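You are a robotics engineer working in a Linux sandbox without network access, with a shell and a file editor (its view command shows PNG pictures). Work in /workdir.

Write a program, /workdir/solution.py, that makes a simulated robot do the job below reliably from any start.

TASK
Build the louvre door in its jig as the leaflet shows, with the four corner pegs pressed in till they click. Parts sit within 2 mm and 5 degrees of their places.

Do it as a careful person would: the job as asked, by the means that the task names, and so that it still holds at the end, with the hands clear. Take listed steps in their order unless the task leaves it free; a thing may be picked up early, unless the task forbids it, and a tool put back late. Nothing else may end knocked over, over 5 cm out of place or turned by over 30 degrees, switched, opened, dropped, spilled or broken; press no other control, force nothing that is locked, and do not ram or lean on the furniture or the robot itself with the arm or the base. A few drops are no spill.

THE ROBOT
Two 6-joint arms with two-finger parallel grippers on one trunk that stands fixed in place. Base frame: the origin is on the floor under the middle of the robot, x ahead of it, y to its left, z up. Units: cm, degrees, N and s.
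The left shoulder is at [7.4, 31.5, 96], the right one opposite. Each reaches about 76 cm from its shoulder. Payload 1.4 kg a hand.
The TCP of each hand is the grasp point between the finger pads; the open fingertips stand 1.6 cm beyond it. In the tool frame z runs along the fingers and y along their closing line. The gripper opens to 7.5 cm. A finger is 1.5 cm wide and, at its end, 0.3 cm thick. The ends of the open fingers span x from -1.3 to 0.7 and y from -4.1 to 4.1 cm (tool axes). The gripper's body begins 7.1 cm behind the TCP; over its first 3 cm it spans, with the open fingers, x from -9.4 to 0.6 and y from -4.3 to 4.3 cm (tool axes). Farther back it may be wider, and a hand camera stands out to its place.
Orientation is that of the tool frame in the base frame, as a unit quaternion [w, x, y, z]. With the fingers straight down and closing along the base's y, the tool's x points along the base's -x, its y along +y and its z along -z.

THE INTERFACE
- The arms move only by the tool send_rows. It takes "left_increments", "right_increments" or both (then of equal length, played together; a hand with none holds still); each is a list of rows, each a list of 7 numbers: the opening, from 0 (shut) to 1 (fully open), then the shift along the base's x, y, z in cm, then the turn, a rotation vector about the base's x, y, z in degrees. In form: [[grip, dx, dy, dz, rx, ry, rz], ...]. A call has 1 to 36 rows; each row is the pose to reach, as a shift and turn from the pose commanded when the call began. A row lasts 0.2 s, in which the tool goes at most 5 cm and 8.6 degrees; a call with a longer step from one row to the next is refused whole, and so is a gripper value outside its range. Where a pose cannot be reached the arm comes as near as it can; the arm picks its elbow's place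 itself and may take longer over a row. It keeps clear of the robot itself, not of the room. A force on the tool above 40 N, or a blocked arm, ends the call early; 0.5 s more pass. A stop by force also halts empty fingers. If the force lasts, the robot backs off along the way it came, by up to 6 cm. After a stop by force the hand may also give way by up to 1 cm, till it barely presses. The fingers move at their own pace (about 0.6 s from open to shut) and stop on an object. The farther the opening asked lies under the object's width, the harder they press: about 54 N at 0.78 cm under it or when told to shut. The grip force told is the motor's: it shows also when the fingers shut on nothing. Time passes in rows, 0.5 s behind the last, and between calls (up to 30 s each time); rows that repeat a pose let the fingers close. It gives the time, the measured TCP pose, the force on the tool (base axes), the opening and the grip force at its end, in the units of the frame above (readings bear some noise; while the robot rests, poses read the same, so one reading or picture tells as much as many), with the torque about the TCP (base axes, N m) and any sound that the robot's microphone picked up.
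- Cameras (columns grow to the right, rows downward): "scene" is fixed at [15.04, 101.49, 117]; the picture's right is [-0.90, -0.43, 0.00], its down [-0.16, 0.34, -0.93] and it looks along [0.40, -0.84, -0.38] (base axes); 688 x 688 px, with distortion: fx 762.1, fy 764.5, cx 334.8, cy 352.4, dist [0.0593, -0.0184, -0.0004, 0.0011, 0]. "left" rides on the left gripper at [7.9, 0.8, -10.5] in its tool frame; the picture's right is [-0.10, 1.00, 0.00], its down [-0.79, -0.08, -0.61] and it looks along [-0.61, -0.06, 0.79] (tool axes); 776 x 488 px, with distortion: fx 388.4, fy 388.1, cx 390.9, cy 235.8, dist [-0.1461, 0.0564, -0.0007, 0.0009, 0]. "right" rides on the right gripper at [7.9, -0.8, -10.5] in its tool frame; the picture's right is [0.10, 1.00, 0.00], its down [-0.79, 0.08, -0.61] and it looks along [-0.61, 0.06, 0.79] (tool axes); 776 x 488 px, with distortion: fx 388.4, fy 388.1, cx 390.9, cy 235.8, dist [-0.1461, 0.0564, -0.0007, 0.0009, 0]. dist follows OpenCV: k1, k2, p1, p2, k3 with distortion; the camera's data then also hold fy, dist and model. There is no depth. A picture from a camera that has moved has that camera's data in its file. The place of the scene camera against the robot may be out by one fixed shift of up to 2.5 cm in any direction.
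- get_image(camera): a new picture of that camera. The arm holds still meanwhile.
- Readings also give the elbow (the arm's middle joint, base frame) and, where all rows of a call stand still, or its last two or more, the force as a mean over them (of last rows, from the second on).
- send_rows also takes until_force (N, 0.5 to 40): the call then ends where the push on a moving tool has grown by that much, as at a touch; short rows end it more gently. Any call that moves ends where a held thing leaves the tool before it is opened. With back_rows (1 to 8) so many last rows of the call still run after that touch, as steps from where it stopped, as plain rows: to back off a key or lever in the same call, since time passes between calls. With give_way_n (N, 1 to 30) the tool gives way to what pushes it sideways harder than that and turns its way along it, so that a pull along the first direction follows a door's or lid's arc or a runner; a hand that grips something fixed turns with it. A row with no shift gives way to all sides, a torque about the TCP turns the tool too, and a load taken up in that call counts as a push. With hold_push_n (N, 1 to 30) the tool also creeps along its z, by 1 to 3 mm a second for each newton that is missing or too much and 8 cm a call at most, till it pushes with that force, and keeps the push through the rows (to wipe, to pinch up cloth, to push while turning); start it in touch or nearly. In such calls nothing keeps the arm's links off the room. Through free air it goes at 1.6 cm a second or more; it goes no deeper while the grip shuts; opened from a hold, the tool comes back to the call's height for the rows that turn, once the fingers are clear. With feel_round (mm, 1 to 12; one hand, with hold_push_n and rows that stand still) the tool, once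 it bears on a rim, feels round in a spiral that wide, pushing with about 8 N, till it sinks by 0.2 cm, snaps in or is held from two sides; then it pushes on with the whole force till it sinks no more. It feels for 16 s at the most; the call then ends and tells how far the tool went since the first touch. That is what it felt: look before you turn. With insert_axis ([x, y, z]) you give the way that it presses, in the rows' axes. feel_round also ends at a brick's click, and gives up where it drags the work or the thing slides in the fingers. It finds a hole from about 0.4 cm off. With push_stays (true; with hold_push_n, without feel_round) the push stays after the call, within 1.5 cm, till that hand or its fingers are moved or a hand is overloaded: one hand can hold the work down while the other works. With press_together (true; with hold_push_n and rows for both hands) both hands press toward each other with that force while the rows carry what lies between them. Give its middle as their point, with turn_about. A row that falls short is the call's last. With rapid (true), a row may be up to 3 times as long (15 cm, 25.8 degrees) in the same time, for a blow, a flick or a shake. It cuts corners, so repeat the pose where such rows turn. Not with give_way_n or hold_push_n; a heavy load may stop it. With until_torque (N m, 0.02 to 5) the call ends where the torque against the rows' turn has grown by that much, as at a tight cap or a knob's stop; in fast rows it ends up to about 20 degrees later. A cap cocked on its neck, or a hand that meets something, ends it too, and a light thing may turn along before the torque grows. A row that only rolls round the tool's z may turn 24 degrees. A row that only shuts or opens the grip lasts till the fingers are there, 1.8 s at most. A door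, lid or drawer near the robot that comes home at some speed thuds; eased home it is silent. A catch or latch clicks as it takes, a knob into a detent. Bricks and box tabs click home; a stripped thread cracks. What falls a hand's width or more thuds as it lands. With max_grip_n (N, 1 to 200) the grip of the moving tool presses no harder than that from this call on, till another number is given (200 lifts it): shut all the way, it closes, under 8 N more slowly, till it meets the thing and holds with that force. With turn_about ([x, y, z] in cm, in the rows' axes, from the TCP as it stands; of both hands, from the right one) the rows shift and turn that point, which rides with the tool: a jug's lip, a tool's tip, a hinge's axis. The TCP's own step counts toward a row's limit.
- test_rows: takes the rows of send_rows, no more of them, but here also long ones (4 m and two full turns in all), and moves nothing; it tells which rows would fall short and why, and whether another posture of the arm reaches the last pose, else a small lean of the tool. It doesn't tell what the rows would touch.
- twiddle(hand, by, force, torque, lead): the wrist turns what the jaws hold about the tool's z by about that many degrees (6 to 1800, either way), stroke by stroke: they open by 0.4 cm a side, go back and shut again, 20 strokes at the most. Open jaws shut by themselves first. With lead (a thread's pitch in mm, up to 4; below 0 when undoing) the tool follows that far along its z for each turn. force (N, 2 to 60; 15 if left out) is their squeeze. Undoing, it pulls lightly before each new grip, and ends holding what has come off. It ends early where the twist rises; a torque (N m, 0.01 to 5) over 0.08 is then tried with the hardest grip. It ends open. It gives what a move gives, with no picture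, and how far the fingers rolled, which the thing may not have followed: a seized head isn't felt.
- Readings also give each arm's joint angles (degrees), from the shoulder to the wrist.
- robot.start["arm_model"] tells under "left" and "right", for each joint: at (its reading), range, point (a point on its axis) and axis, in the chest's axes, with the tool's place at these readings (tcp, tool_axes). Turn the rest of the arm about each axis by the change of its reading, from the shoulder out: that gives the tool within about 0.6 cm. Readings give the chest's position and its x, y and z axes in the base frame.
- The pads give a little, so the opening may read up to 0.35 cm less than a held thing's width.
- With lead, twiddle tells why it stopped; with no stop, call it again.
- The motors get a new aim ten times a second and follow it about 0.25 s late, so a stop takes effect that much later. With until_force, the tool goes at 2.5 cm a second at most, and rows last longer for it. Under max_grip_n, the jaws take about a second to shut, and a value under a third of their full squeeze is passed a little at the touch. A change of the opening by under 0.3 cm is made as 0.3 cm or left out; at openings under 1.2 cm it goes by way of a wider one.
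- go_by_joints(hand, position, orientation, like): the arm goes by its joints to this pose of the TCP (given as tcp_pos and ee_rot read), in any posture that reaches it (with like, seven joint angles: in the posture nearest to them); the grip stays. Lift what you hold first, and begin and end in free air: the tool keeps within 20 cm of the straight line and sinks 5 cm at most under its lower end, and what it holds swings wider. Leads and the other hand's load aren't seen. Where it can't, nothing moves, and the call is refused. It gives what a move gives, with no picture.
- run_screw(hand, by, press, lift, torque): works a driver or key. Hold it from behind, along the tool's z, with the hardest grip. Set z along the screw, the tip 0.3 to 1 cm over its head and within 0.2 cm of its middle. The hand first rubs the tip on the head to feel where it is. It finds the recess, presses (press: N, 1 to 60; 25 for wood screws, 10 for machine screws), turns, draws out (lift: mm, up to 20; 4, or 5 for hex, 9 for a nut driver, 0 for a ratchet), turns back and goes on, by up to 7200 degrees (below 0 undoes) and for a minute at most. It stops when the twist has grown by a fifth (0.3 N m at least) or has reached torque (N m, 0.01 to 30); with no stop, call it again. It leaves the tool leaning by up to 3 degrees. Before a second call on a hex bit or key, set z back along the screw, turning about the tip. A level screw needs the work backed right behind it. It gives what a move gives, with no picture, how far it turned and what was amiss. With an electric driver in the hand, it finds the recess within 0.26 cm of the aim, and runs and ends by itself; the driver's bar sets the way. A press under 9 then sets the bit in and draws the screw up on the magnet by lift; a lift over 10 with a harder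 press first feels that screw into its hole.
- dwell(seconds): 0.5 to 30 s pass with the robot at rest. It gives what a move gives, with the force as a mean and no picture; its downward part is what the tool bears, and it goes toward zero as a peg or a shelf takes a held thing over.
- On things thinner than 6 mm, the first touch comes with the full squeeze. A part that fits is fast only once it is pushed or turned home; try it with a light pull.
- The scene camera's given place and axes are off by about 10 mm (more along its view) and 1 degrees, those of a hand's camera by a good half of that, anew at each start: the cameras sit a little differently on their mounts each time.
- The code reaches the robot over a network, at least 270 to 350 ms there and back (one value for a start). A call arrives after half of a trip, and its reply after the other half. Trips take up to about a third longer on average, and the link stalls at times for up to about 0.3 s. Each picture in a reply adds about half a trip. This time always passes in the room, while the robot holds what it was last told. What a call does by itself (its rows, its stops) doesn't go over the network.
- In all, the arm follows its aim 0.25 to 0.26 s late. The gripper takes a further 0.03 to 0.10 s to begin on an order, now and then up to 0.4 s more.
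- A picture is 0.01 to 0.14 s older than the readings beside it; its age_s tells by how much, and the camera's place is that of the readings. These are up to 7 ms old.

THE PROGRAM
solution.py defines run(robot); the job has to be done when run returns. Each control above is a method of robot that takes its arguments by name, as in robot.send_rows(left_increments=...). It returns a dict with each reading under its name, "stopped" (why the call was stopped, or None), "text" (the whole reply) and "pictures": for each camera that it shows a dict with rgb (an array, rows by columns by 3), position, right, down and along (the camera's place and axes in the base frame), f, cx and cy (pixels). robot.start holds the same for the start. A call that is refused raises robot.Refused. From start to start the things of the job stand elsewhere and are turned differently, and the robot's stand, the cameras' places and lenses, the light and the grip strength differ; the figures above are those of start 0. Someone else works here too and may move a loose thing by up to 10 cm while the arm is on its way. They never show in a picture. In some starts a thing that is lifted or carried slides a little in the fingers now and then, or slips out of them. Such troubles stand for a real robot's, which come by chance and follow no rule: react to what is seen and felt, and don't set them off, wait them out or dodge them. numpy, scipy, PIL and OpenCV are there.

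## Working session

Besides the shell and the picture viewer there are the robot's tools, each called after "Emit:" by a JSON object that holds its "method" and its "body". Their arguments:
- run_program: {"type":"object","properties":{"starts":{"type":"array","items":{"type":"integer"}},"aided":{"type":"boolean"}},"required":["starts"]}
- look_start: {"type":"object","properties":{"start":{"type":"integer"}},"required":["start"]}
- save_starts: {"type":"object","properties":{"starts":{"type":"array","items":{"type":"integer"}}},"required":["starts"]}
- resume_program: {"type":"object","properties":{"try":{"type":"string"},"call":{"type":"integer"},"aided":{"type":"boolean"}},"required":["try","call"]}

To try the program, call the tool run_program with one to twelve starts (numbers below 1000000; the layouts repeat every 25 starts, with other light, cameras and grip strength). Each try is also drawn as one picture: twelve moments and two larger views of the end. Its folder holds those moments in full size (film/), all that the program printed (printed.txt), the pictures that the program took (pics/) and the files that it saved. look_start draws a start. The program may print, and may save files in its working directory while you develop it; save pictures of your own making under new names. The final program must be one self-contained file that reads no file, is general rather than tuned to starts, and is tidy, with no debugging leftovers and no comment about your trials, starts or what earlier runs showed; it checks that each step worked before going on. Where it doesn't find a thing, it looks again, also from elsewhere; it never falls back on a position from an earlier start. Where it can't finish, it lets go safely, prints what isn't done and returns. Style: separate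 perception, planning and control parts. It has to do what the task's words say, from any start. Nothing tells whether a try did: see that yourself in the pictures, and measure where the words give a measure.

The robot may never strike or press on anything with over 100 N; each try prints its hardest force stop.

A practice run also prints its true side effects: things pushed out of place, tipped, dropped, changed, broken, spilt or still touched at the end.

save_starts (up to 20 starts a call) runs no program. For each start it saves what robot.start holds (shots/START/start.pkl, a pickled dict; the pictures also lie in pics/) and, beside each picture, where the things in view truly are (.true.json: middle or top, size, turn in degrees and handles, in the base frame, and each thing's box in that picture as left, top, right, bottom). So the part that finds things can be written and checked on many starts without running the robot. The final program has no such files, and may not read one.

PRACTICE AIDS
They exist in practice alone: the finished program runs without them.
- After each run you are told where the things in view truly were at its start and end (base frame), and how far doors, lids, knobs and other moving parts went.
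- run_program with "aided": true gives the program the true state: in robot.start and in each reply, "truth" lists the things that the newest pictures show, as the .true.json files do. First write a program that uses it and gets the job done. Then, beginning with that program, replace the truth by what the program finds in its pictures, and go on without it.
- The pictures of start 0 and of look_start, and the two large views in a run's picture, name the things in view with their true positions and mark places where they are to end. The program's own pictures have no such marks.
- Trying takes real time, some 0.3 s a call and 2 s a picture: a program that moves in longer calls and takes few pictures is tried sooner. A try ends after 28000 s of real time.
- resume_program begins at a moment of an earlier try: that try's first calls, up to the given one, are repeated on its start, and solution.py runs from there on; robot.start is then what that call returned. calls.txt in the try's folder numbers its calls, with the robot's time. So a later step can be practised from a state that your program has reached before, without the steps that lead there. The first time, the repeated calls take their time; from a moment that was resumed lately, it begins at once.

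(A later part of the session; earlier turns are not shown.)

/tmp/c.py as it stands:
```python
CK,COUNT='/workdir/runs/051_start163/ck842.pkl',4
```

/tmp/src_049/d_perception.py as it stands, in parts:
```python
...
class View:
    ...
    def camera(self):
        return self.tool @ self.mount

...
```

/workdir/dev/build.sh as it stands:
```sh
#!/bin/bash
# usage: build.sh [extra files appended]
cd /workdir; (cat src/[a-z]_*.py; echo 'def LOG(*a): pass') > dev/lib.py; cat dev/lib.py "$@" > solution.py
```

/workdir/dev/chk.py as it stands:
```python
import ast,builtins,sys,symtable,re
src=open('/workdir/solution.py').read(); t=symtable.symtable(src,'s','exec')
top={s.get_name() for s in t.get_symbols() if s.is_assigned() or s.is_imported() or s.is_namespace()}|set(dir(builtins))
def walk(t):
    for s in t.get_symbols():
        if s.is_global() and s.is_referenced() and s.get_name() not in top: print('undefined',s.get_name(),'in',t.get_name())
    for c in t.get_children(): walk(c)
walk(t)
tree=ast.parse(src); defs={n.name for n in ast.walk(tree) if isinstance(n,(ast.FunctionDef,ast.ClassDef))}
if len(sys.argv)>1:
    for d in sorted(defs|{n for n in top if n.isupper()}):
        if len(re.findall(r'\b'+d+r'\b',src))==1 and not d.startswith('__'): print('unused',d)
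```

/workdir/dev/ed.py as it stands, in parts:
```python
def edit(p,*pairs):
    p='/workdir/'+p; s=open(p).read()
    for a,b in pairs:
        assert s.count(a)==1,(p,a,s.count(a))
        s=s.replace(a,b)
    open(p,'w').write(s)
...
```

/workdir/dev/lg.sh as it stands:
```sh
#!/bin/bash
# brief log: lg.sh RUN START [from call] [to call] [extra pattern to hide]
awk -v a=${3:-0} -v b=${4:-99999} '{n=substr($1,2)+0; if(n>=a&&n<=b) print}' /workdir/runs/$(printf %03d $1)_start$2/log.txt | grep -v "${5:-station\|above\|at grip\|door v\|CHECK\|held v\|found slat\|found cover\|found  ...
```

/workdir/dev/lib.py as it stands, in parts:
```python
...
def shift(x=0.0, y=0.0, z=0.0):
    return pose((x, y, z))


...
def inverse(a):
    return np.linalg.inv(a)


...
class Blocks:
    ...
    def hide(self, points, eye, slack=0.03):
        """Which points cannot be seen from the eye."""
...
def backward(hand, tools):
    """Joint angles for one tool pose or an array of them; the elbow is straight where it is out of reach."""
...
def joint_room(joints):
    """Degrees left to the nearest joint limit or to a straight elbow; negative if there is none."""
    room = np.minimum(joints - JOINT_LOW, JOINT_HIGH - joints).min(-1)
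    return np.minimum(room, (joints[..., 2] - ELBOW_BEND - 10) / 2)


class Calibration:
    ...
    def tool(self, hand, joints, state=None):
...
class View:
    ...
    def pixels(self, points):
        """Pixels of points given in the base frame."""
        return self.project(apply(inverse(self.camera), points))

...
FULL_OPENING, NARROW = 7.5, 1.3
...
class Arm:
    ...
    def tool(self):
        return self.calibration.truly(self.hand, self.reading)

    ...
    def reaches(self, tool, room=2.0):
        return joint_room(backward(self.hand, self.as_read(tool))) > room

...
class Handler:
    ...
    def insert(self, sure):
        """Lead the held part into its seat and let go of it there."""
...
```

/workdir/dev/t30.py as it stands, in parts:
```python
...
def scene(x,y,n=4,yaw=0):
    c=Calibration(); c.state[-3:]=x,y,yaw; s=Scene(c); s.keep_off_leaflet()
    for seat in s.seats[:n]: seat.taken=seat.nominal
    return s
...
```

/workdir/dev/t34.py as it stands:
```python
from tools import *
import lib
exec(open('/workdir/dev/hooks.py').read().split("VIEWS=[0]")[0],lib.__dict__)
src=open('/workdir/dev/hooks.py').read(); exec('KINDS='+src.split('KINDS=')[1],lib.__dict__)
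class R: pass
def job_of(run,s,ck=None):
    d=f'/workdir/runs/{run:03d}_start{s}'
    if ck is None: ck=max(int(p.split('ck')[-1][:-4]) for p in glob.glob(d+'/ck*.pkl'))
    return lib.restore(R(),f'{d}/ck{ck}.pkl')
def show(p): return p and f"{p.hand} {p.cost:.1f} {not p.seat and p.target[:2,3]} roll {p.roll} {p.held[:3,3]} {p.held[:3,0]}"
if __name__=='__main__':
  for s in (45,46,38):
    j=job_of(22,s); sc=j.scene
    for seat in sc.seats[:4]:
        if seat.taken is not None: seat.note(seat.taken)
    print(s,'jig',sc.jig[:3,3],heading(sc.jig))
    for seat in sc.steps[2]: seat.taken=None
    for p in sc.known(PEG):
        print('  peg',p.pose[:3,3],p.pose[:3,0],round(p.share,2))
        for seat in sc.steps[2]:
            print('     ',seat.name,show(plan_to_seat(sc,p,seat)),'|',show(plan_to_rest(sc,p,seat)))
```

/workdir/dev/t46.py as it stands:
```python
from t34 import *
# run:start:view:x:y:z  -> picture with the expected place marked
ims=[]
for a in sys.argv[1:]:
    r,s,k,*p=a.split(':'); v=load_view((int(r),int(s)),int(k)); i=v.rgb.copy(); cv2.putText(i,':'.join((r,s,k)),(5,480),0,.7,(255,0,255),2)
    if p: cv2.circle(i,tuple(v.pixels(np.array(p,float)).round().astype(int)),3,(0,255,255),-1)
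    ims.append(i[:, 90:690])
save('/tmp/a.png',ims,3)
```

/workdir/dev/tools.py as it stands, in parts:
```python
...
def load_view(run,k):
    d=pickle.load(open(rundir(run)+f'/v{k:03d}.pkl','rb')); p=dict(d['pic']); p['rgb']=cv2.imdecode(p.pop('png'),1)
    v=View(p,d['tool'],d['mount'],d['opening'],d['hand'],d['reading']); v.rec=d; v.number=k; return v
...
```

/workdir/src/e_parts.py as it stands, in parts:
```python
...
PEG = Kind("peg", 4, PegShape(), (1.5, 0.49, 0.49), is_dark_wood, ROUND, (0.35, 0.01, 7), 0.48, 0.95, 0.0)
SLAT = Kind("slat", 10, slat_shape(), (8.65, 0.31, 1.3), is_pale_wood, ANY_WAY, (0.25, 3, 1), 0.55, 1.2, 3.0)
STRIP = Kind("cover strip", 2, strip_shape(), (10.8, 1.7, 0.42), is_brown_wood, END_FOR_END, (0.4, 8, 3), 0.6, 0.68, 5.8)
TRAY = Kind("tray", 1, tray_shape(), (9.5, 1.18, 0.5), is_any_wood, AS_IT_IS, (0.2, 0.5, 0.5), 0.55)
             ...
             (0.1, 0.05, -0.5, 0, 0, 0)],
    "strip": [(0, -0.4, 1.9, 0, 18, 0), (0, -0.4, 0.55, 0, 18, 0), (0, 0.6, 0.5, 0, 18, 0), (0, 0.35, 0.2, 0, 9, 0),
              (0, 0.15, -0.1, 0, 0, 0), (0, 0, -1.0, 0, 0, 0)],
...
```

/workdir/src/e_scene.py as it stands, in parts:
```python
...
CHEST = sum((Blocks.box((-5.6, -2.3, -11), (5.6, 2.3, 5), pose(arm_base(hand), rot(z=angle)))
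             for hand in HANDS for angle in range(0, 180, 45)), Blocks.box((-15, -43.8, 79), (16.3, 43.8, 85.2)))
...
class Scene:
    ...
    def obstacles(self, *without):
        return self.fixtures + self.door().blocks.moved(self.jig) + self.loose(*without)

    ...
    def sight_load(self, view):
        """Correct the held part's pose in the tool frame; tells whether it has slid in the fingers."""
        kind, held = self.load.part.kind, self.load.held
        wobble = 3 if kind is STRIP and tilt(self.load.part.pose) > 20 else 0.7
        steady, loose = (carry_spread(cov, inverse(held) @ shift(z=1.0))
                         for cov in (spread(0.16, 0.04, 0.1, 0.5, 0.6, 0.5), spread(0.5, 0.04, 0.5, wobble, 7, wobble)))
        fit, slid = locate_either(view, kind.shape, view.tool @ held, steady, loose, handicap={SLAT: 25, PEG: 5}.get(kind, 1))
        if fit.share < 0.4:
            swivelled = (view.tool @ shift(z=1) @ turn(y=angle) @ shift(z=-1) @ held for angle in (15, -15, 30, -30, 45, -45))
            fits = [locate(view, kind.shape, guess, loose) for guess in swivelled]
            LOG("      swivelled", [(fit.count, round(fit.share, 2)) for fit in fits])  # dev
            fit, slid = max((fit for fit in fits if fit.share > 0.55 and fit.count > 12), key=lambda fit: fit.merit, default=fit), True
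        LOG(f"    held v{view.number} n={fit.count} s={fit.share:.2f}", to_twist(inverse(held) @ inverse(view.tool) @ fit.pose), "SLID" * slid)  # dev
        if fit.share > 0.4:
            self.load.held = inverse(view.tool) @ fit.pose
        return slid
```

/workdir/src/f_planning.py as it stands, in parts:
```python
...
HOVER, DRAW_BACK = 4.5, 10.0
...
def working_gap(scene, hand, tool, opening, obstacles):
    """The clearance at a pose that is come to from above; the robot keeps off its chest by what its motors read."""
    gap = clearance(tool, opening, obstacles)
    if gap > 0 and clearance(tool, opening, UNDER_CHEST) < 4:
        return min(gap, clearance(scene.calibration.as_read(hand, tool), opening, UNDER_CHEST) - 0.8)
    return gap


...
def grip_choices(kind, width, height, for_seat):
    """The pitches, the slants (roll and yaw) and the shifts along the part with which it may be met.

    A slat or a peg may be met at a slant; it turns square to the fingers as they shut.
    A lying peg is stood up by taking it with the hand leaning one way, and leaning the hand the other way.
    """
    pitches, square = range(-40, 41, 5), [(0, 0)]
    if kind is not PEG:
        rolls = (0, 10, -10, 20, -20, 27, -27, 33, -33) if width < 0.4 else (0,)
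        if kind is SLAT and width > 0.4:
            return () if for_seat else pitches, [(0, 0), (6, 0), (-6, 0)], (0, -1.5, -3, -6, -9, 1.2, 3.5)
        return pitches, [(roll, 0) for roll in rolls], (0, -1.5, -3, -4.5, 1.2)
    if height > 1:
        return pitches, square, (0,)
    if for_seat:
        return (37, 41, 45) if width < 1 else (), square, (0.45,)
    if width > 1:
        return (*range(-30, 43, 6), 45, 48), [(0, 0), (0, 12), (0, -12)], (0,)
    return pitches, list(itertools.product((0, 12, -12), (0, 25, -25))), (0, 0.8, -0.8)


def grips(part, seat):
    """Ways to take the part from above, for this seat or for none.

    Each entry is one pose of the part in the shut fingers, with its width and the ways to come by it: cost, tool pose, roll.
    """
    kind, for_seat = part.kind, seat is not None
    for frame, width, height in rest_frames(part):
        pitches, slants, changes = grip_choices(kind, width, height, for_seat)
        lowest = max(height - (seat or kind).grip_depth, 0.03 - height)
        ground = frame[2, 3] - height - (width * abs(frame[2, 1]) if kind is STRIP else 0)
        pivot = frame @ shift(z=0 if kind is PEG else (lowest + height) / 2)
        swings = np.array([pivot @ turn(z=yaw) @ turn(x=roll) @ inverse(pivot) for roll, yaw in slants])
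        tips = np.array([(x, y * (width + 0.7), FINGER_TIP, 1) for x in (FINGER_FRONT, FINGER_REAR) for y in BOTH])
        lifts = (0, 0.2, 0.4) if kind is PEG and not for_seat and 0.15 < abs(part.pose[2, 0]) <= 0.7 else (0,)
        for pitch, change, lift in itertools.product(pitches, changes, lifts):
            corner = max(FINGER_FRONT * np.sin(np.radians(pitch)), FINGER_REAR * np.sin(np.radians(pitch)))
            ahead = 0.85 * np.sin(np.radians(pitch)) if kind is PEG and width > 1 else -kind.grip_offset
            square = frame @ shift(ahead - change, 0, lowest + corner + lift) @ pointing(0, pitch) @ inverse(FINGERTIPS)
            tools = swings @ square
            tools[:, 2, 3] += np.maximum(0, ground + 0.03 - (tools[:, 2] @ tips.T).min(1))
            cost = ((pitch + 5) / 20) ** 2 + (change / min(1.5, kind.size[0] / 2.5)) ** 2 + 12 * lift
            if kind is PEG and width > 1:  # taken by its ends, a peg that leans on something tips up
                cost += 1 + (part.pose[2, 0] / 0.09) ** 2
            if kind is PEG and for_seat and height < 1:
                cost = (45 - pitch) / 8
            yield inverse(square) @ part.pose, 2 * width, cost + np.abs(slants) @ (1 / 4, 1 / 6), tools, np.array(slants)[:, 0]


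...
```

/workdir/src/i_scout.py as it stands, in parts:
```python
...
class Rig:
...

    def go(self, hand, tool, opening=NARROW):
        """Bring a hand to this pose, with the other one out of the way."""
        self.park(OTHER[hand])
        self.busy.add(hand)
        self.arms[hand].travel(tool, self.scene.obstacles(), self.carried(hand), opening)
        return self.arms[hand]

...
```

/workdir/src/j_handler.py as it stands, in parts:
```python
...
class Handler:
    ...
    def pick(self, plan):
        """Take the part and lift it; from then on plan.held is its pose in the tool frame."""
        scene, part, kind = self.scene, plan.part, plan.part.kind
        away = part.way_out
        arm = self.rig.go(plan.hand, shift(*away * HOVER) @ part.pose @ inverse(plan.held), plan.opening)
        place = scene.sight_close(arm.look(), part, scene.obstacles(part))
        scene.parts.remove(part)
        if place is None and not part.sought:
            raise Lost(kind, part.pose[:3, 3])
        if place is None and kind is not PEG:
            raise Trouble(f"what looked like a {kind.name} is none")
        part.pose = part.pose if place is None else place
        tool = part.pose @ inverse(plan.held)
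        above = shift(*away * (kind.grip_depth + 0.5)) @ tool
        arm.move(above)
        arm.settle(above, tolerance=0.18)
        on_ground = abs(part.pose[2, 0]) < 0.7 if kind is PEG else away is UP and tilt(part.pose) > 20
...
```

```bash
cd /workdir; dev/lg.sh 53 163 0 9999 "either\|haul\|in seat" | cut -c1-170 | head -40; cd dev; python3 t46.py 53:163:0 53:163:1 53:163:2 52:163:6 52:163:7 52:163:17
```

```text
[842] == left cover strip left cost 2.4 to seat [52.76 44.01 76.52] roll 0 held [-5.74 0. 2.45] [-0.98 0. 0.17]
[844] part v0 48 0.84 [-0.64 -0.38 0.18 0.38 -0.37 -0.42]
[846] at grip [ 0.02 0.04 -0.13 -0.17 -0.19 -0.14]
[852] held v2 n=40 s=0.89 [-0.04 0.03 0.09 0.2 -0.15 -0.09] 
[852] door v2 n=673 s=0.73 [-0.11 -0.05 -0.1 -0.22 0. -0.3 ]
[855] above [ -0.06 0.02 1.76 -18.06 0.12 0.22] TRUE [-0.29 -0.12 1.8 ] yaw 0 tilt 17 foot 0.3
[857] station [ 0.13 0. 0.77 -18.26 -0.44 0.08] TRUE [-0.09 -0.11 0.9 ] yaw 0 tilt 18 foot -0.7
[859] station [ 0.21 0.59 0.76 -18.9 -0.5 0.16] TRUE [-0.12 0.29 0.9 ] yaw 0 tilt 18 foot -0.8
[861] station [ 0.21 0.24 0.39 -9.8 -0.65 0.12] TRUE [-0.01 0.1 0.5 ] yaw 0 tilt 9 foot -0.9
[863] station [ 0.18 0.07 0.13 -0.32 -0.65 -0.1 ] TRUE [-0.1 -0.01 0.2 ] yaw 0 tilt 1 foot -0.9
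[865] station [ 0.18 0.02 0.03 -0.08 -0.64 -0.08] TRUE [-0.1 -0.01 0.2 ] yaw 0 tilt 1 foot -1.0
[866] strained v3 n=572 s=0.73 [ 0.04 -0.13 -0.23 0.15 -0.52 0.04]
[866] DEPTH left cover strip 0.14 0.17
[872] held v5 n=40 s=0.89 [-0.01 0.01 0.02 0.12 0.07 0.1 ] 
[879] laid v6 (62, 0.91, ([ 0.04, -0.22, 0.02, 0.25, 0.02, -0.38]))
[879] found cover strip [52.15 43.4 76.7 ] yaw -0 tilt 0 share 0.91
[879] TROUBLE GOOD
[879] == left cover strip left cost 2.1 to seat [52.15 43.4 76.7 ] roll 0 held [-6.87 0. 0.25] [-0.98 -0. -0.17]
[881] part v7 51 0.89 [-0.32 0.09 -0.05 0.12 -0.08 0.05]
[884] at grip [-0.06 -0.05 0.11 -0.08 -0.23 -0.1 ]
[890] held v9 n=32 s=0.97 [ 0.55 0.11 -0.7 0.13 10.2 0.83] SLID
[890] door v9 n=67 s=0.08 [ 0.03 -0.28 0.34 -0.17 -0.09 0.04]
[892] find jig [(62, 0.07, [42.3, 24.1]), (500, 0.38, [32.8, -8.8]), (61, 0.1, [32.3, 16.9]), (619, 0.6, [40.9, -9.2])]
[892] TROUBLE the jig had to be found anew
[896] held v12 n=29 s=0.91 [-0.01 -0.01 0.01 0.05 0.05 -0.13] 
[896] door v12 n=535 s=0.61 [ 0.01 -0.03 -0.17 -0.27 0.17 0.29]
[898] find jig [(220, 0.19, [61.1, 15.9]), (84, 0.11, [17.2, -35.5]), (205, 0.25, [51.6, -10.1]), (446, 0.44, [40.8, -9.2])]
[901] find jig [(113, 0.12, [53.6, 12.4]), (526, 0.49, [40.9, -9.2]), (410, 0.25, [52.8, -9.5]), (531, 0.49, [40.9, -9.2])]
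[904] find jig [(111, 0.15, [44.1, 37.8]), (758, 0.56, [41.0, -9.0]), (131, 0.13, [40.9, 11.4]), (760, 0.56, [41.0, -9.0])]
[907] find jig [(349, 0.27, [45.2, -12.1]), (795, 0.59, [40.9, -9.1]), (112, 0.23, [52.0, 13.1]), (795, 0.59, [40.9, -9.1])]
[910] find jig [(27, 0.13, [28.3, 17.6]), (27, 0.08, [29.5, -21.3]), (31, 0.16, [39.2, 36.8]), (586, 0.42, [41.0, -8.9])]
[913] find jig [(491, 0.35, [50.8, -9.7]), (634, 0.57, [40.8, -9.4]), (54, 0.39, [38.1, -34.0]), (634, 0.57, [40.8, -9.4])]
[913] TROUBLE the jig was not found
[918] held v20 n=29 s=0.88 [-0. -0.05 0.02 0.04 -0.05 -0.41] 
[918] door v20 n=534 s=0.60 [-0.02 0.2 -0.18 0.05 0.24 0.35]
[920] find jig [(222, 0.18, [57.2, 13.2]), (146, 0.31, [17.9, -11.2]), (88, 0.11, [17.2, -35.6]), (440, 0.44, [40.8, -9.2])]
[923] find jig [(136, 0.14, [52.3, 12.2]), (507, 0.49, [41.0, -9.2]), (409, 0.25, [52.9, -9.6]), (515, 0.49, [41.0, -9.2])]
[926] find jig [(329, 0.22, [34.8, -10.1]), (110, 0.08, [56.8, 32.2]), (120, 0.12, [42.6, 12.1]), (745, 0.56, [40.9, -9.1])]
[929] find jig [(812, 0.6, [40.9, -9.2]), (558, 0.41, [40.8, -12.0]), (129, 0.2, [47.2, 11.1]), (818, 0.61, [40.9, -9.2])]
[929] TROUBLE the jig had to be found anew
```

View /tmp/a.png

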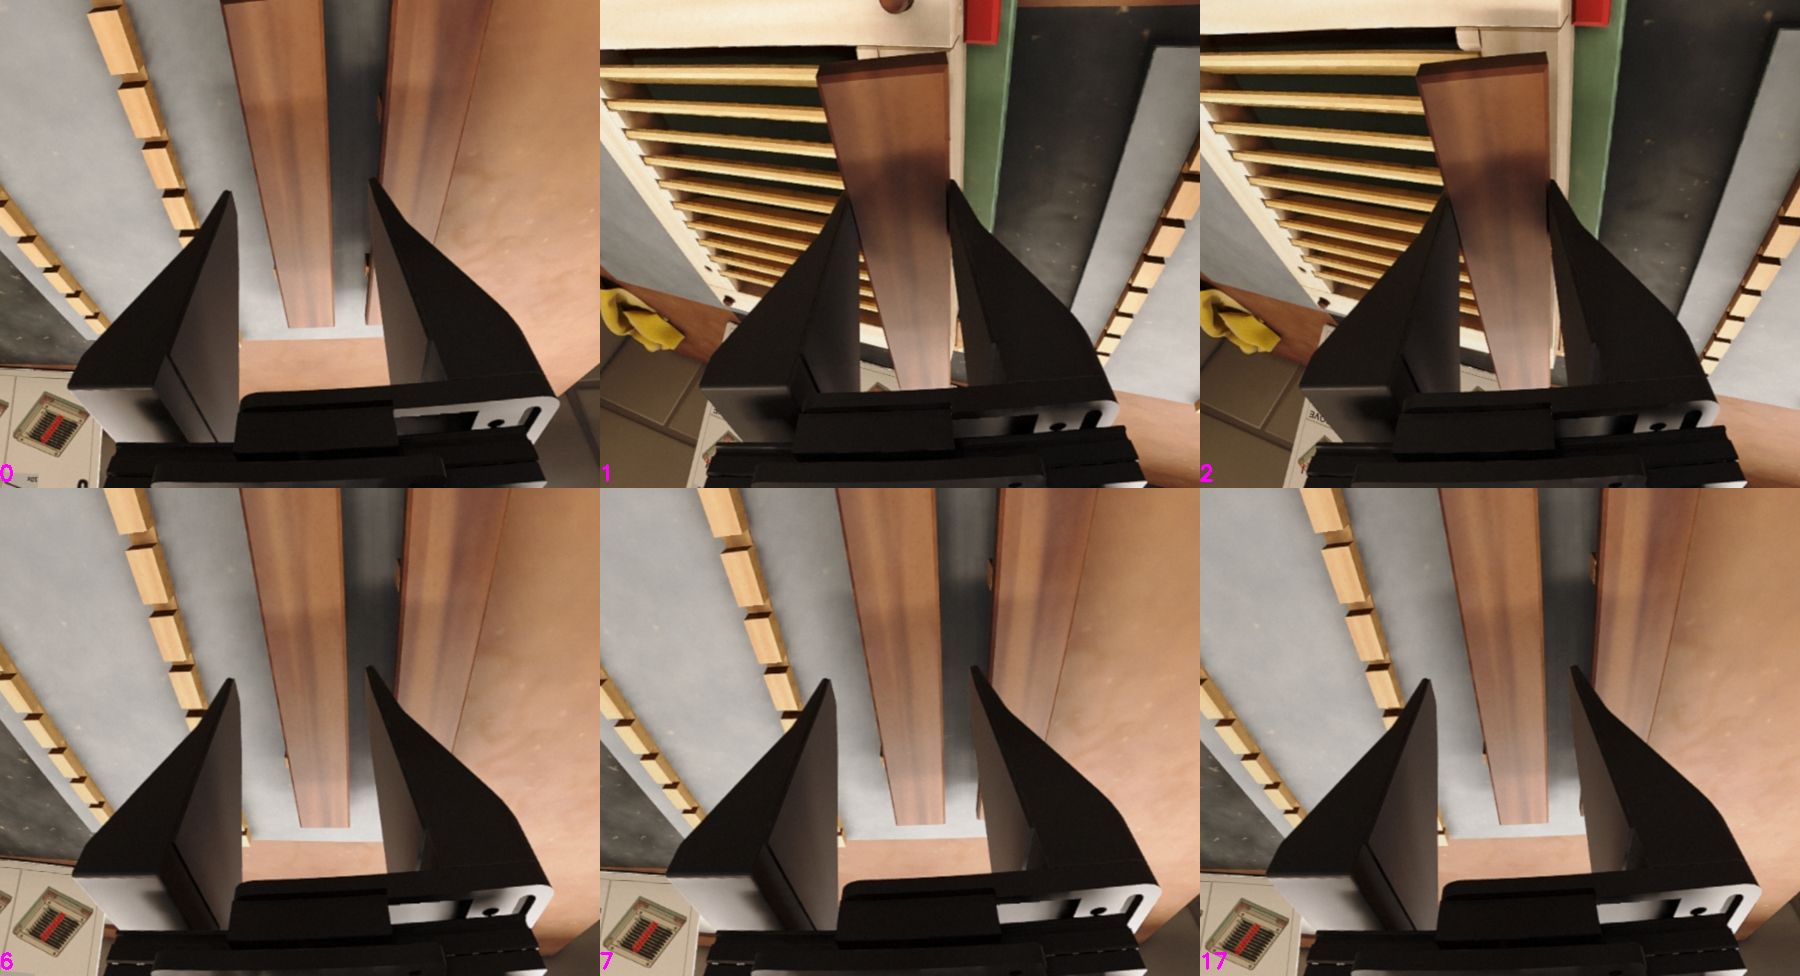

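```bash
cd /workdir/dev; python3 t46.py 51:163:208 51:163:217 53:163:7 53:163:8 53:163:9 51:163:227; sed -n 80,125p ../src/d_perception.py
```

```text
    def clear_of_gripper(self, opening):
        covered = np.zeros((self.height, self.width), np.uint8)
        for piece in gripper_pieces(opening) if opening is not None else ():
            pixels = self.project(apply(inverse(self.mount), piece))
            cv2.fillConvexPoly(covered, cv2.convexHull(pixels.round().astype(np.int32)), 1)
        covered[[0, -1]] = covered[:, [0, -1]] = 1
        return cv2.dilate(covered, np.ones((7, 7))) == 0

    def project(self, points):
        """Pixels of points given in the camera's frame."""
        depth = np.maximum(points[..., 2], 0.5)
        x, y = points[..., 0] / depth, points[..., 1] / depth
        k1, k2, p1, p2, k3 = self.dist
        r = np.minimum(x * x + y * y, 2.5)
        gain = 1 + r * (k1 + r * (k2 + r * k3))
        return np.stack([x * gain + 2 * p1 * x * y + p2 * (r + 2 * x * x),
                         y * gain + p1 * (r + 2 * y * y) + 2 * p2 * x * y], -1) * self.focal + self.centre

    def pixels(self, points):
        """Pixels of points given in the base frame."""
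        return self.project(apply(inverse(self.camera), points))

    def indices(self, pixels):
        return (pixels[..., 1].round().clip(0, self.height - 1).astype(int),
                pixels[..., 0].round().clip(0, self.width - 1).astype(int))

    def shows(self, points):
        return self.free[self.indices(self.pixels(points))] & (apply(inverse(self.camera), points)[..., 2] > 3)

    def colours(self, points):
        return self.balanced[self.indices(self.pixels(points))].astype(float)


class Sighting:
    """A shape's pose as fitted in one picture."""

    def __init__(self, place, information, cov, seen, hits):
        self.pose, self.information, self.cov = place, information, cov
        self.seen, self.hits = seen, hits
        self.count = int(hits.sum())
        self.share = self.count / max(len(seen), 1)

    @property
    def merit(self):
        return self.count - 0.6 * (len(self.seen) - self.count)
```

View /tmp/a.png

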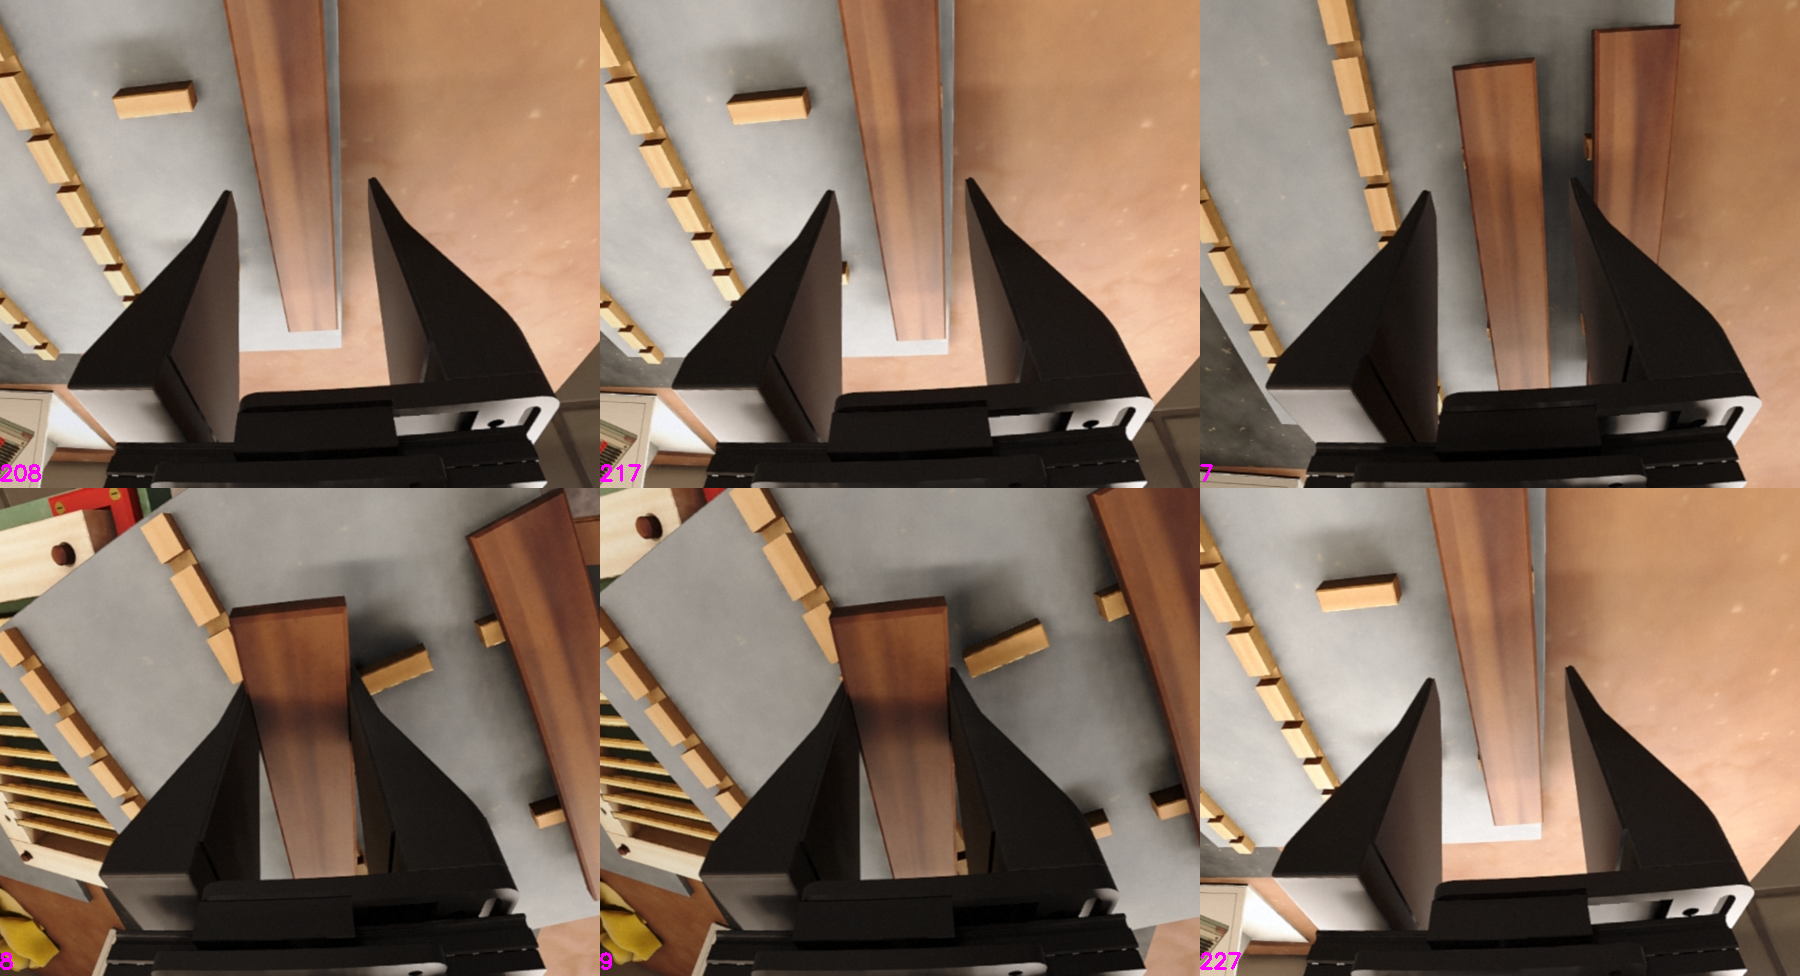

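```bash
cd /workdir/dev; cat > t77.py <<'E'
from t34 import *
from scipy.optimize import least_squares
def back(v,px,z):
    r=least_squares(lambda p:v.pixels(np.array([p[0],p[1],z]))-px,v.tool[:2,3]); return r.x
v=load_view((51,163),208)
im=v.rgb[60:140,190:310]; cv2.imwrite('/tmp/a.png',cv2.resize(im,None,fx=8,fy=8,interpolation=cv2.INTER_CUBIC)[...,::-1])
print(v.rgb.shape)
for px in [(114+88,98),(190+88,89),(194+88,106),(116+88,117)]: print(back(v,np.array(px,float),76.16))
print('far end',back(v,np.array((288+88,331.)),76.95),back(v,np.array((337+88,330.)),76.95))
v=load_view((53,163),7)
for px in [(1453-1200+88,69),(1535-1200+88,62),(1464-1200+88,152),(1465-1200+88,168),(1487-1200+88,329),(1488-1200+88,337)]: print(back(v,np.array(px,float),76.95 if px[1]<100 else 76.16))
E
python3 t77.py; grep -n "88\|crop\|\[:" t46.py | head; dev/lg.sh 2>/dev/null; grep -n "== left cover\|at grip" ../runs/053_start163/log.txt | head -4;  sed -n 1,12p ../runs/053_start163/calls.txt | head -3; sed -n '879,892p' ../runs/053_start163/calls.txt | cut -c1-150
```

```text
(488, 776, 3)
[45.96 41.86]
[46.05 45.31]
[46.82 45.28]
[46.83 41.59]
far end [63.22 47.37] [63.53 50.79]
[41.16 41.75]
[41.24 45.16]
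[44.98 41.57]
[45.78 41.5 ]
[56.   41.29]
[56.66 41.27]
7:    ims.append(i[:, 90:690])
1:[842] == left cover strip left cost 2.4 to seat [52.76 44.01 76.52] roll 0 held [-5.74  0.    2.45] [-0.98  0.    0.17]
4:[846]     at grip [ 0.02  0.04 -0.13 -0.17 -0.19 -0.14]
21:[879] == left cover strip left cost 2.1 to seat [52.15 43.4  76.7 ] roll 0 held [-6.87  0.    0.25] [-0.98 -0.   -0.17]
24:[884]     at grip [-0.06 -0.05  0.11 -0.08 -0.23 -0.1 ]
1 2.9 s send_rows
2 3.3 s get_image
3 5.7 s send_rows
879 1664.7 s get_image
880 1667.2 s send_rows
881 1667.5 s get_image
882 1669.3 s send_rows
883 1670.4 s send_rows
884 1671.7 s send_rows
885 1673.5 s send_rows
886 1675.3 s send_rows
887 1678.9 s send_rows
888 1679.2 s get_image
889 1680.5 s send_rows
890 1681.0 s get_image
891 1687.8 s send_rows
892 1688.1 s get_image
```

View /tmp/a.png

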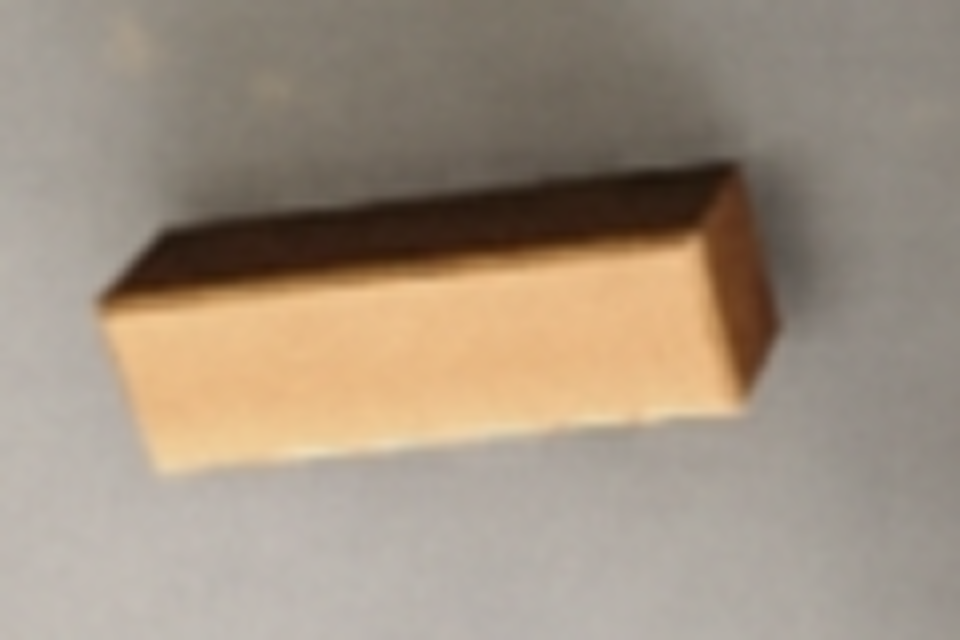

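```bash
cd /workdir; python3 - <<'E'
import sys; sys.path.insert(0,'dev')
from ed import *
edit('src/e_parts.py',('(0.4, 8, 3), 0.6, 0.68, 5.8)','(0.4, 8, 3), 0.6, 0.68, 8.4)'))
edit('src/f_planning.py',
('''        return pitches, [(roll, 0) for roll in rolls], (0, -1.5, -3, -4.5, 1.2)
''','''        if kind is STRIP:  # keep off the blocks that it rests on, or the fingers would take the whole tray
            return pitches, square, (0, -4.7, -6.2, -8.4)
        return pitches, [(roll, 0) for roll in rolls], (0, -1.5, -3, -4.5, 1.2)
'''),
('''(change / min(1.5, kind.size[0] / 2.5)) ** 2''','''(change / {PEG: 0.6, STRIP: 3}.get(kind, 1.5)) ** 2'''))
E
sed -n '/^def grip_choices/,/^def grips/p' src/f_planning.py
```

```text
def grip_choices(kind, width, height, for_seat):
    """The pitches, the slants (roll and yaw) and the shifts along the part with which it may be met.

    A slat or a peg may be met at a slant; it turns square to the fingers as they shut.
    A lying peg is stood up by taking it with the hand leaning one way, and leaning the hand the other way.
    """
    pitches, square = range(-40, 41, 5), [(0, 0)]
    if kind is not PEG:
        rolls = (0, 10, -10, 20, -20, 27, -27, 33, -33) if width < 0.4 else (0,)
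        if kind is SLAT and width > 0.4:
            return () if for_seat else pitches, [(0, 0), (6, 0), (-6, 0)], (0, -1.5, -3, -6, -9, 1.2, 3.5)
        if kind is STRIP:  # keep off the blocks that it rests on, or the fingers would take the whole tray
            return pitches, square, (0, -4.7, -6.2, -8.4)
        return pitches, [(roll, 0) for roll in rolls], (0, -1.5, -3, -4.5, 1.2)
    if height > 1:
        return pitches, square, (0,)
    if for_seat:
        return (37, 41, 45) if width < 1 else (), square, (0.45,)
    if width > 1:
        return (*range(-30, 43, 6), 45, 48), [(0, 0), (0, 12), (0, -12)], (0,)
    return pitches, list(itertools.product((0, 12, -12), (0, 25, -25))), (0, 0.8, -0.8)


def grips(part, seat):
```

```bash
cd /workdir; dev/build.sh dev/hooks.py /tmp/c.py dev/xs.py; python3 dev/chk.py
```

```text
(no output)
```

Emit:
{"method": "resume_program", "body": {"try": "051_start163", "call": 842, "aided": true}}

```text
start 163: the program ran to its end; ended at 2135 s after 348 calls; force stops 0; side effects: none; picture: runs/054_start163/film.png
truly, at the start (base frame, cm): louvre jig middle [52.5, 4.0, 75.8], turned -90.0 degrees; left slotted stile middle [52.5, -15.5, 76.3], turned -90.0 degrees; lapped rail middle [52.5, -28.5, 76.3], turned 0.0 degrees; cover strip middle [53.3, 49.9, 76.0], turned -89.0 degrees; right slotted stile middle [52.5, -21.9, 76.3], turned -90.0 degrees; lapped rail middle [52.5, -34.9, 76.3], turned 0.0 degrees; cover strip middle [53.4, 44.1, 76.0], turned -89.0 degrees; louvre slat middle [39.6, 32.0, 76.4], turned -89.0 degrees; louvre slat middle [42.7, 32.0, 76.4], turned -89.0 degrees; louvre slat middle [45.8, 32.1, 76.4], turned -89.0 degrees; louvre slat middle [48.9, 32.1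, 76.4], turned -89.0 degrees; louvre slat middle [52.0, 32.2, 76.4], turned -89.0 degrees; louvre slat middle [55.1, 32.2, 76.4], turned -89.0 degrees; louvre slat middle [58.2, 32.3, 76.4], turned -89.0 degrees; louvre slat middle [61.3, 32.3, 76.4], turned -89.0 degrees; louvre slat middle [64.4, 32.4, 76.4], turned -89.0 degrees
truly, at the end (base frame, cm): louvre jig middle [43.6, 3.3, 75.7], turned -93.0 degrees; left slotted stile middle [44.0, 13.0, 77.9], turned -93.0 degrees; lapped rail middle [56.3, 2.6, 78.0], turned 87.0 degrees; cover strip middle [52.3, 49.7, 76.0], turned -90.0 degrees; right slotted stile middle [43.1, -6.4, 77.9], turned -93.0 degrees; lapped rail middle [30.9, 3.9, 77.8], turned 87.0 degrees; cover strip middle [52.3, 43.4, 76.0], turned -91.0 degrees; louvre slat middle [34.6, 3.7, 78.0], turned 87.0 degrees; louvre slat middle [52.6, 2.8, 78.1], turned 87.0 degrees; louvre slat middle [50.6, 2.9, 78.1], turned 87.0 degrees; louvre slat middle [48.6, 3.0, 78.1], turned 87.0 degrees; louvre slat middle [46.6, 3.1, 78.1], turned 87.0 degrees; louvre slat middle [44.6, 3.2, 78.1], turned 87.0 degrees; louvre slat middle [42.6, 3.3, 78.1], turned -93.0 degrees; louvre slat middle [40.6, 3.4, 78.0], turned -93.0 degrees; louvre slat middle [38.6, 3.5, 78.0], turned 87.0 degrees
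```

```bash
cd /workdir; dev/lg.sh 54 163 0 9999 "either\|haul\|in seat\|door v\|at grip\|part v\|found\|laid\|strained" | cut -c1-150 | sed 's/\[[0-9]*\] //' | awk '/^station/{n++; if(n!=2&&n!=5) next} /^above/{n=0} {print}' | head -120
```

```text
== left cover strip left cost 2.0 to seat [52.76 44.01 76.52] roll 0 held [-8.3 0. 2.91] [-0.98 0. 0.17]
held v2 n=43 s=0.91 [ 0.17 0.16 0.06 0.27 -0.14 0.89] 
above [ -0.08 0.07 1.76 -17.97 0.16 -0.01] TRUE [-0.29 -0.22 1.7 ] yaw -1 tilt 17 foot 0.2
station [ 0.2 0.46 0.88 -18.89 -0.45 -0.54] TRUE [-0.11 0.19 0.8 ] yaw -1 tilt 18 foot -0.9
station [ 0.1 -0.11 0.08 -0.08 -0.17 -0.58] TRUE [-0.09 -0.21 0.6 ] yaw -1 tilt 3 foot -1.1
DEPTH left cover strip 0.14 0.17
held v5 n=32 s=0.74 [-0.1 -0.03 0.45 0.2 -2.18 -0.18] SLID
TROUBLE GOOD
== left cover strip left cost 2.0 to seat [52.02 43.36 76.92] roll 0 held [-8.3 0. 2.91] [-0.98 -0. 0.17]
held v9 n=43 s=0.88 [ 0.2 0.15 -0.3 0.54 0.04 0.77] SLID
above [ 0.01 0.06 1.75 -18. 0.15 -0.04] TRUE [-0.2 -0.01 1.8 ] yaw 0 tilt 18 foot 0.2
station [ 0.18 0.5 0.77 -18.47 -0.32 -0.08] TRUE [-0.11 0.19 0.8 ] yaw -1 tilt 19 foot -0.8
station [ 0.12 0.03 -0. -0.15 -0.37 0.14] TRUE [-0.1 -0.01 0.2 ] yaw 0 tilt 2 foot -1.1
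DEPTH left cover strip 0.07 0.05
held v12 n=42 s=0.89 [-0.02 -0.02 0.08 0.09 -0.47 -0.15] 
TROUBLE GOOD
== left cover strip left cost 2.0 to seat [51.95 43.22 76.93] roll 0 held [-8.3 0. 2.91] [-0.98 -0. 0.17]
held v16 n=37 s=0.95 [-0.04 0.09 -0.2 0.22 1.21 0.56] SLID
above [ 0.06 0.07 1.84 -18.01 -0.29 -0.11] TRUE [ 0.11 -0.09 1.8 ] yaw 0 tilt 18 foot 0.0
station [ -0.01 0.61 0.91 -18.74 -0.33 -0.28] TRUE [-0.02 0.3 1. ] yaw -1 tilt 18 foot -0.9
station [ 0.01 0.07 0.08 -0.41 -0.17 -0.12] TRUE [0. 0. 0.1] yaw 0 tilt 0 foot -1.1
DEPTH left cover strip 0.08 0.16
held v19 n=36 s=0.90 [ 0.01 -0.05 0.13 0.05 -0.41 -0.27] 
TROUBLE GOOD
== left cover strip left cost 2.0 to seat [52.08 43.15 76.93] roll 0 held [-8.3 0. 2.91] [-0.98 0. 0.17]
held v23 n=37 s=0.86 [ 0.35 0.07 -0.46 0.13 0.67 0.37] SLID
find jig [(782, 0.71, [42.4, 2.6]), (512, 0.51, [32.4, 3.2]), (292, 0.22, [50.8, 11.9]), (783, 0.72, [42.4, 2.6])]
held v26 n=42 s=0.89 [-0.03 0.09 0.15 0.23 -0.57 0.44] 
above [ 0.03 0.14 1.78 -18.07 0.05 0.12] TRUE [-0.67 19.3 2. ] yaw 0 tilt 18 foot 0.5
station [ 0.18 0.78 0.67 -18.59 0.01 0.09] TRUE [-0.51 19.91 1. ] yaw 0 tilt 18 foot -0.7
station [ 0.23 0.09 -0.26 -0.09 -0.31 -0.01] TRUE [-0.38 19.42 0.1 ] yaw 0 tilt 1 foot -1.1
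DEPTH left cover strip -0.14 -0.1
held v29 n=33 s=0.82 [-0.02 -0.03 0.08 0. -0.29 -0.17] 
TROUBLE GOOD
== right cover strip left cost 2.3 to seat [52.04 43.04 76.92] roll 0 held [-8.3 -0. 2.91] [-0.98 -0. 0.17]
held v33 n=32 s=0.78 [-0. -0.11 0.16 0.06 -0.4 -0.47] 
above [ 0.02 -0.06 1.85 -18.21 0.03 0.06] TRUE [-0.09 -0.11 1.7 ] yaw 0 tilt 18 foot 0.1
station [ 0.17 0.36 0.85 -19.23 -0.57 -0.26] TRUE [-0.02 0.3 0.7 ] yaw 0 tilt 19 foot -1.0
station [ 0.07 -0.12 0.05 -0.62 -0.01 -0.4 ] TRUE [0. 0. 0.1] yaw 0 tilt 0 foot -1.0
DEPTH right cover strip 0.08 0.17
held v36 n=39 s=0.93 [ 0.01 -0.04 -0.09 0.01 0.14 -0.11] 
TROUBLE GOOD
== right cover strip left cost 2.3 to seat [51.91 43.08 76.79] roll 0 held [-8.3 0. 2.91] [-0.98 -0. 0.17]
held v40 n=29 s=0.71 [ 0.01 -0.09 0.09 0.01 -0.11 -0.43] 
above [ -0.02 0.11 1.74 -17.91 0.1 -0.1 ] TRUE [-0.3 -0.02 1.6 ] yaw 0 tilt 18 foot 0.0
station [ 0.25 0.51 0.93 -19.16 -0.51 -0.33] TRUE [-0.03 0.4 0.9 ] yaw 0 tilt 19 foot -0.8
station [ 0.48 0.15 0.87 -0.55 -0.86 -0.11] TRUE [0.38 0.32 1. ] yaw 0 tilt 1 foot -0.2
DEPTH right cover strip 1.06 1.14
held v43 n=29 s=0.69 [-0.01 -0.03 -0.05 0.01 0.25 -0.07] 
above [ 0.37 0.17 1.82 -18.01 -0.07 0.05] TRUE [0.09 0.21 1.9 ] yaw 0 tilt 18 foot 0.3
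station [ 0.39 0.38 0.76 -19.28 0.12 -0.51] TRUE [0.08 0.31 0.8 ] yaw 0 tilt 19 foot -0.8
station [ 0.31 -0.13 0.56 -0.63 -0.22 -0.58] TRUE [0. 0. 0.7] yaw 0 tilt 1 foot -0.4
DEPTH right cover strip 0.55 0.58
held v46 n=39 s=0.93 [-0.01 0. -0. -0.07 -0.03 0.16] 
TROUBLE GOOD
== right cover strip left cost 2.3 to seat [51.88 42.95 76.72] roll 0 held [-8.3 0. 2.91] [-0.98 -0. 0.17]
held v50 n=31 s=0.78 [0.08 0.1 0. 0.01 0.28 0.49] 
above [ 0.36 0.13 1.84 -18.07 0.13 0.12] TRUE [0.1 0.01 2. ] yaw 0 tilt 18 foot 0.4
station [ 0.41 0.7 0.83 -18.99 -0.47 0.03] TRUE [0.17 0.51 1. ] yaw 0 tilt 19 foot -0.7
station [ 0.58 0.23 0.8 -0.23 -0.74 -0.5 ] TRUE [0.48 0.33 1. ] yaw 0 tilt 1 foot -0.2
DEPTH right cover strip 0.95 0.95
held v53 n=37 s=0.90 [-0.01 -0. -0.01 -0.02 0.12 -0.05] 
above [ -0.27 0.08 1.87 -17.91 -0.19 0.02] TRUE [-0.51 0.07 2. ] yaw 0 tilt 18 foot 0.4
station [ -0.19 0.6 0.9 -19.21 -0.23 -0.31] TRUE [-0.53 0.47 1. ] yaw -1 tilt 20 foot -0.7
station [-0.12 0.21 0.75 -0.35 -0.34 -0.45] TRUE [-0.22 0.29 0.9 ] yaw 0 tilt 1 foot -0.2
DEPTH right cover strip 0.84 0.88
held v56 n=35 s=0.88 [-0.02 -0. 0.02 -0.02 0.01 -0.08] 
above [ -0.05 0.02 1.89 -18.13 -0.13 0.03] TRUE [-0.3 -0.02 2. ] yaw 0 tilt 18 foot 0.4
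station [ 0.18 0.54 0.92 -19.29 -0.5 -0.07] TRUE [-0.12 0.39 1. ] yaw -1 tilt 19 foot -0.7
station [ 0.15 0.11 0.8 -0.44 -0.49 -0.32] TRUE [-0.02 0.3 1. ] yaw 0 tilt 1 foot -0.2
DEPTH right cover strip 0.9 0.94
held v59 n=36 s=0.95 [-0.22 -0.05 0.43 -0.08 -0.6 -0.06] SLID
TROUBLE the right cover strip does not go in
```

```bash
cd /workdir; python3 - <<'E'
import sys; sys.path.insert(0,'dev')
from ed import *
edit('src/e_parts.py',('(0.4, 8, 3), 0.6, 0.68, 8.4)','(0.4, 8, 3), 0.6, 0.7, 4.5)'),('(0, 0.6, 0.5, 0, 18, 0), (0, 0.35, 0.2, 0, 9, 0)','(0, 0.5, 0.45, 0, 18, 0), (0, 0.3, 0.2, 0, 9, 0)'))
edit('src/f_planning.py',
('''square, (0, -4.7, -6.2, -8.4)''','''square, (0, -1.5, -3, -4.5)'''),
('''(change / {PEG: 0.6, STRIP: 3}.get(kind, 1.5)) ** 2''','''(change / min(1.5, kind.size[0] / 2.5)) ** 2'''))
edit('src/j_handler.py',
('''        away = part.way_out
        arm = self.rig.go(plan.hand, shift(*away * HOVER) @ part.pose @ inverse(plan.held), plan.opening)
''','''        away = part.way_out
        hover = shift(*away * HOVER) @ part.pose @ inverse(plan.held)
        if kind is STRIP and self.rig.can_go(plan.hand, hover @ shift(2.2), plan.opening):
            hover = hover @ shift(2.2)  # from there both its ends are in view
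        arm = self.rig.go(plan.hand, hover, plan.opening)
'''))
edit('src/i_scout.py',
('''    def go(self, hand, tool, opening=NARROW):
''','''    def can_go(self, hand, tool, opening=NARROW):
        return joint_room(backward(hand, tool)) > 0 and self.arms[hand].reaches(tool) \\
            and working_gap(self.scene, hand, tool, opening, self.scene.obstacles()) > 0

    def go(self, hand, tool, opening=NARROW):
'''),
('''            if tool[2, 3] > 81 and joint_room(backward(hand, tool)) > 0 and arm.reaches(tool) \\
                    and all(np.linalg.norm(view.camera[:3, 3] - eye) > 4 for view in unlike) \\
                    and not CHEST.hide(np.array([target]), eye, slack=-1.5)[0] \\
                    and working_gap(self.scene, hand, tool, NARROW, obstacles) > 0 \\
''','''            if tool[2, 3] > 81 and all(np.linalg.norm(view.camera[:3, 3] - eye) > 4 for view in unlike) \\
                    and self.can_go(hand, tool) and not CHEST.hide(np.array([target]), eye, slack=-1.5)[0] \\
'''))
edit('src/e_scene.py',('handicap={SLAT: 25, PEG: 5}','handicap={SLAT: 25, PEG: 5, STRIP: 4}'))
E
grep -n "def locate_either" -A14 src/d_perception.py; dev/build.sh dev/hooks.py /tmp/c.py dev/xs.py; python3 dev/chk.py; grep -n "door v23" runs/054_start163/log.txt
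```

```text
232:def locate_either(view, shape, guess, narrow, wide, others=None, handicap=5):
233-    """Fit with the narrow covariance, unless the wide one gives a clearly better fit; tells whether it did."""
234-    near, far = (locate(view, shape, guess, cov, others, enough=0.55) for cov in (narrow, wide))
235-    LOG(f"      either {near.count} {near.share:.2f} {far.count} {far.share:.2f} gain {far.merit - near.merit:.0f}", to_twist(inverse(guess) @ far.pose))  # dev
236-    return (far, True) if far.merit > near.merit + handicap + 0.1 * far.count else (near, False)
237-
238-
239-def propose(views, half_sizes, has_colour, height):
240-    """Flat poses, best first, at which a rectangle at this height matches the pictures' edges and colour."""
241-    length, width = half_sizes
242-    cell = 0.5 if width > 5 else 0.25 if length > 5 else 0.15
243-    middles = np.array([view.camera[:2, 3] + 22 * view.camera[:2, 2] for view in views])
244-    low, high = np.maximum(middles.min(0) - 36, BENCH_AREA[0]), np.minimum(middles.max(0) + 36, BENCH_AREA[1])
245-    ground = np.stack([*np.meshgrid(*map(np.arange, low, high, (cell, cell)), [height], indexing="ij")], -1)[:, :, 0]
246-    layers, weights = np.zeros((ANGLE_BINS + 1, *ground.shape[:2]), np.float32), 0.0
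67:[975]     door v23 n=643 s=0.70 [-0.02  0.05 -0.1   0.03  0.11 -0.05]
```

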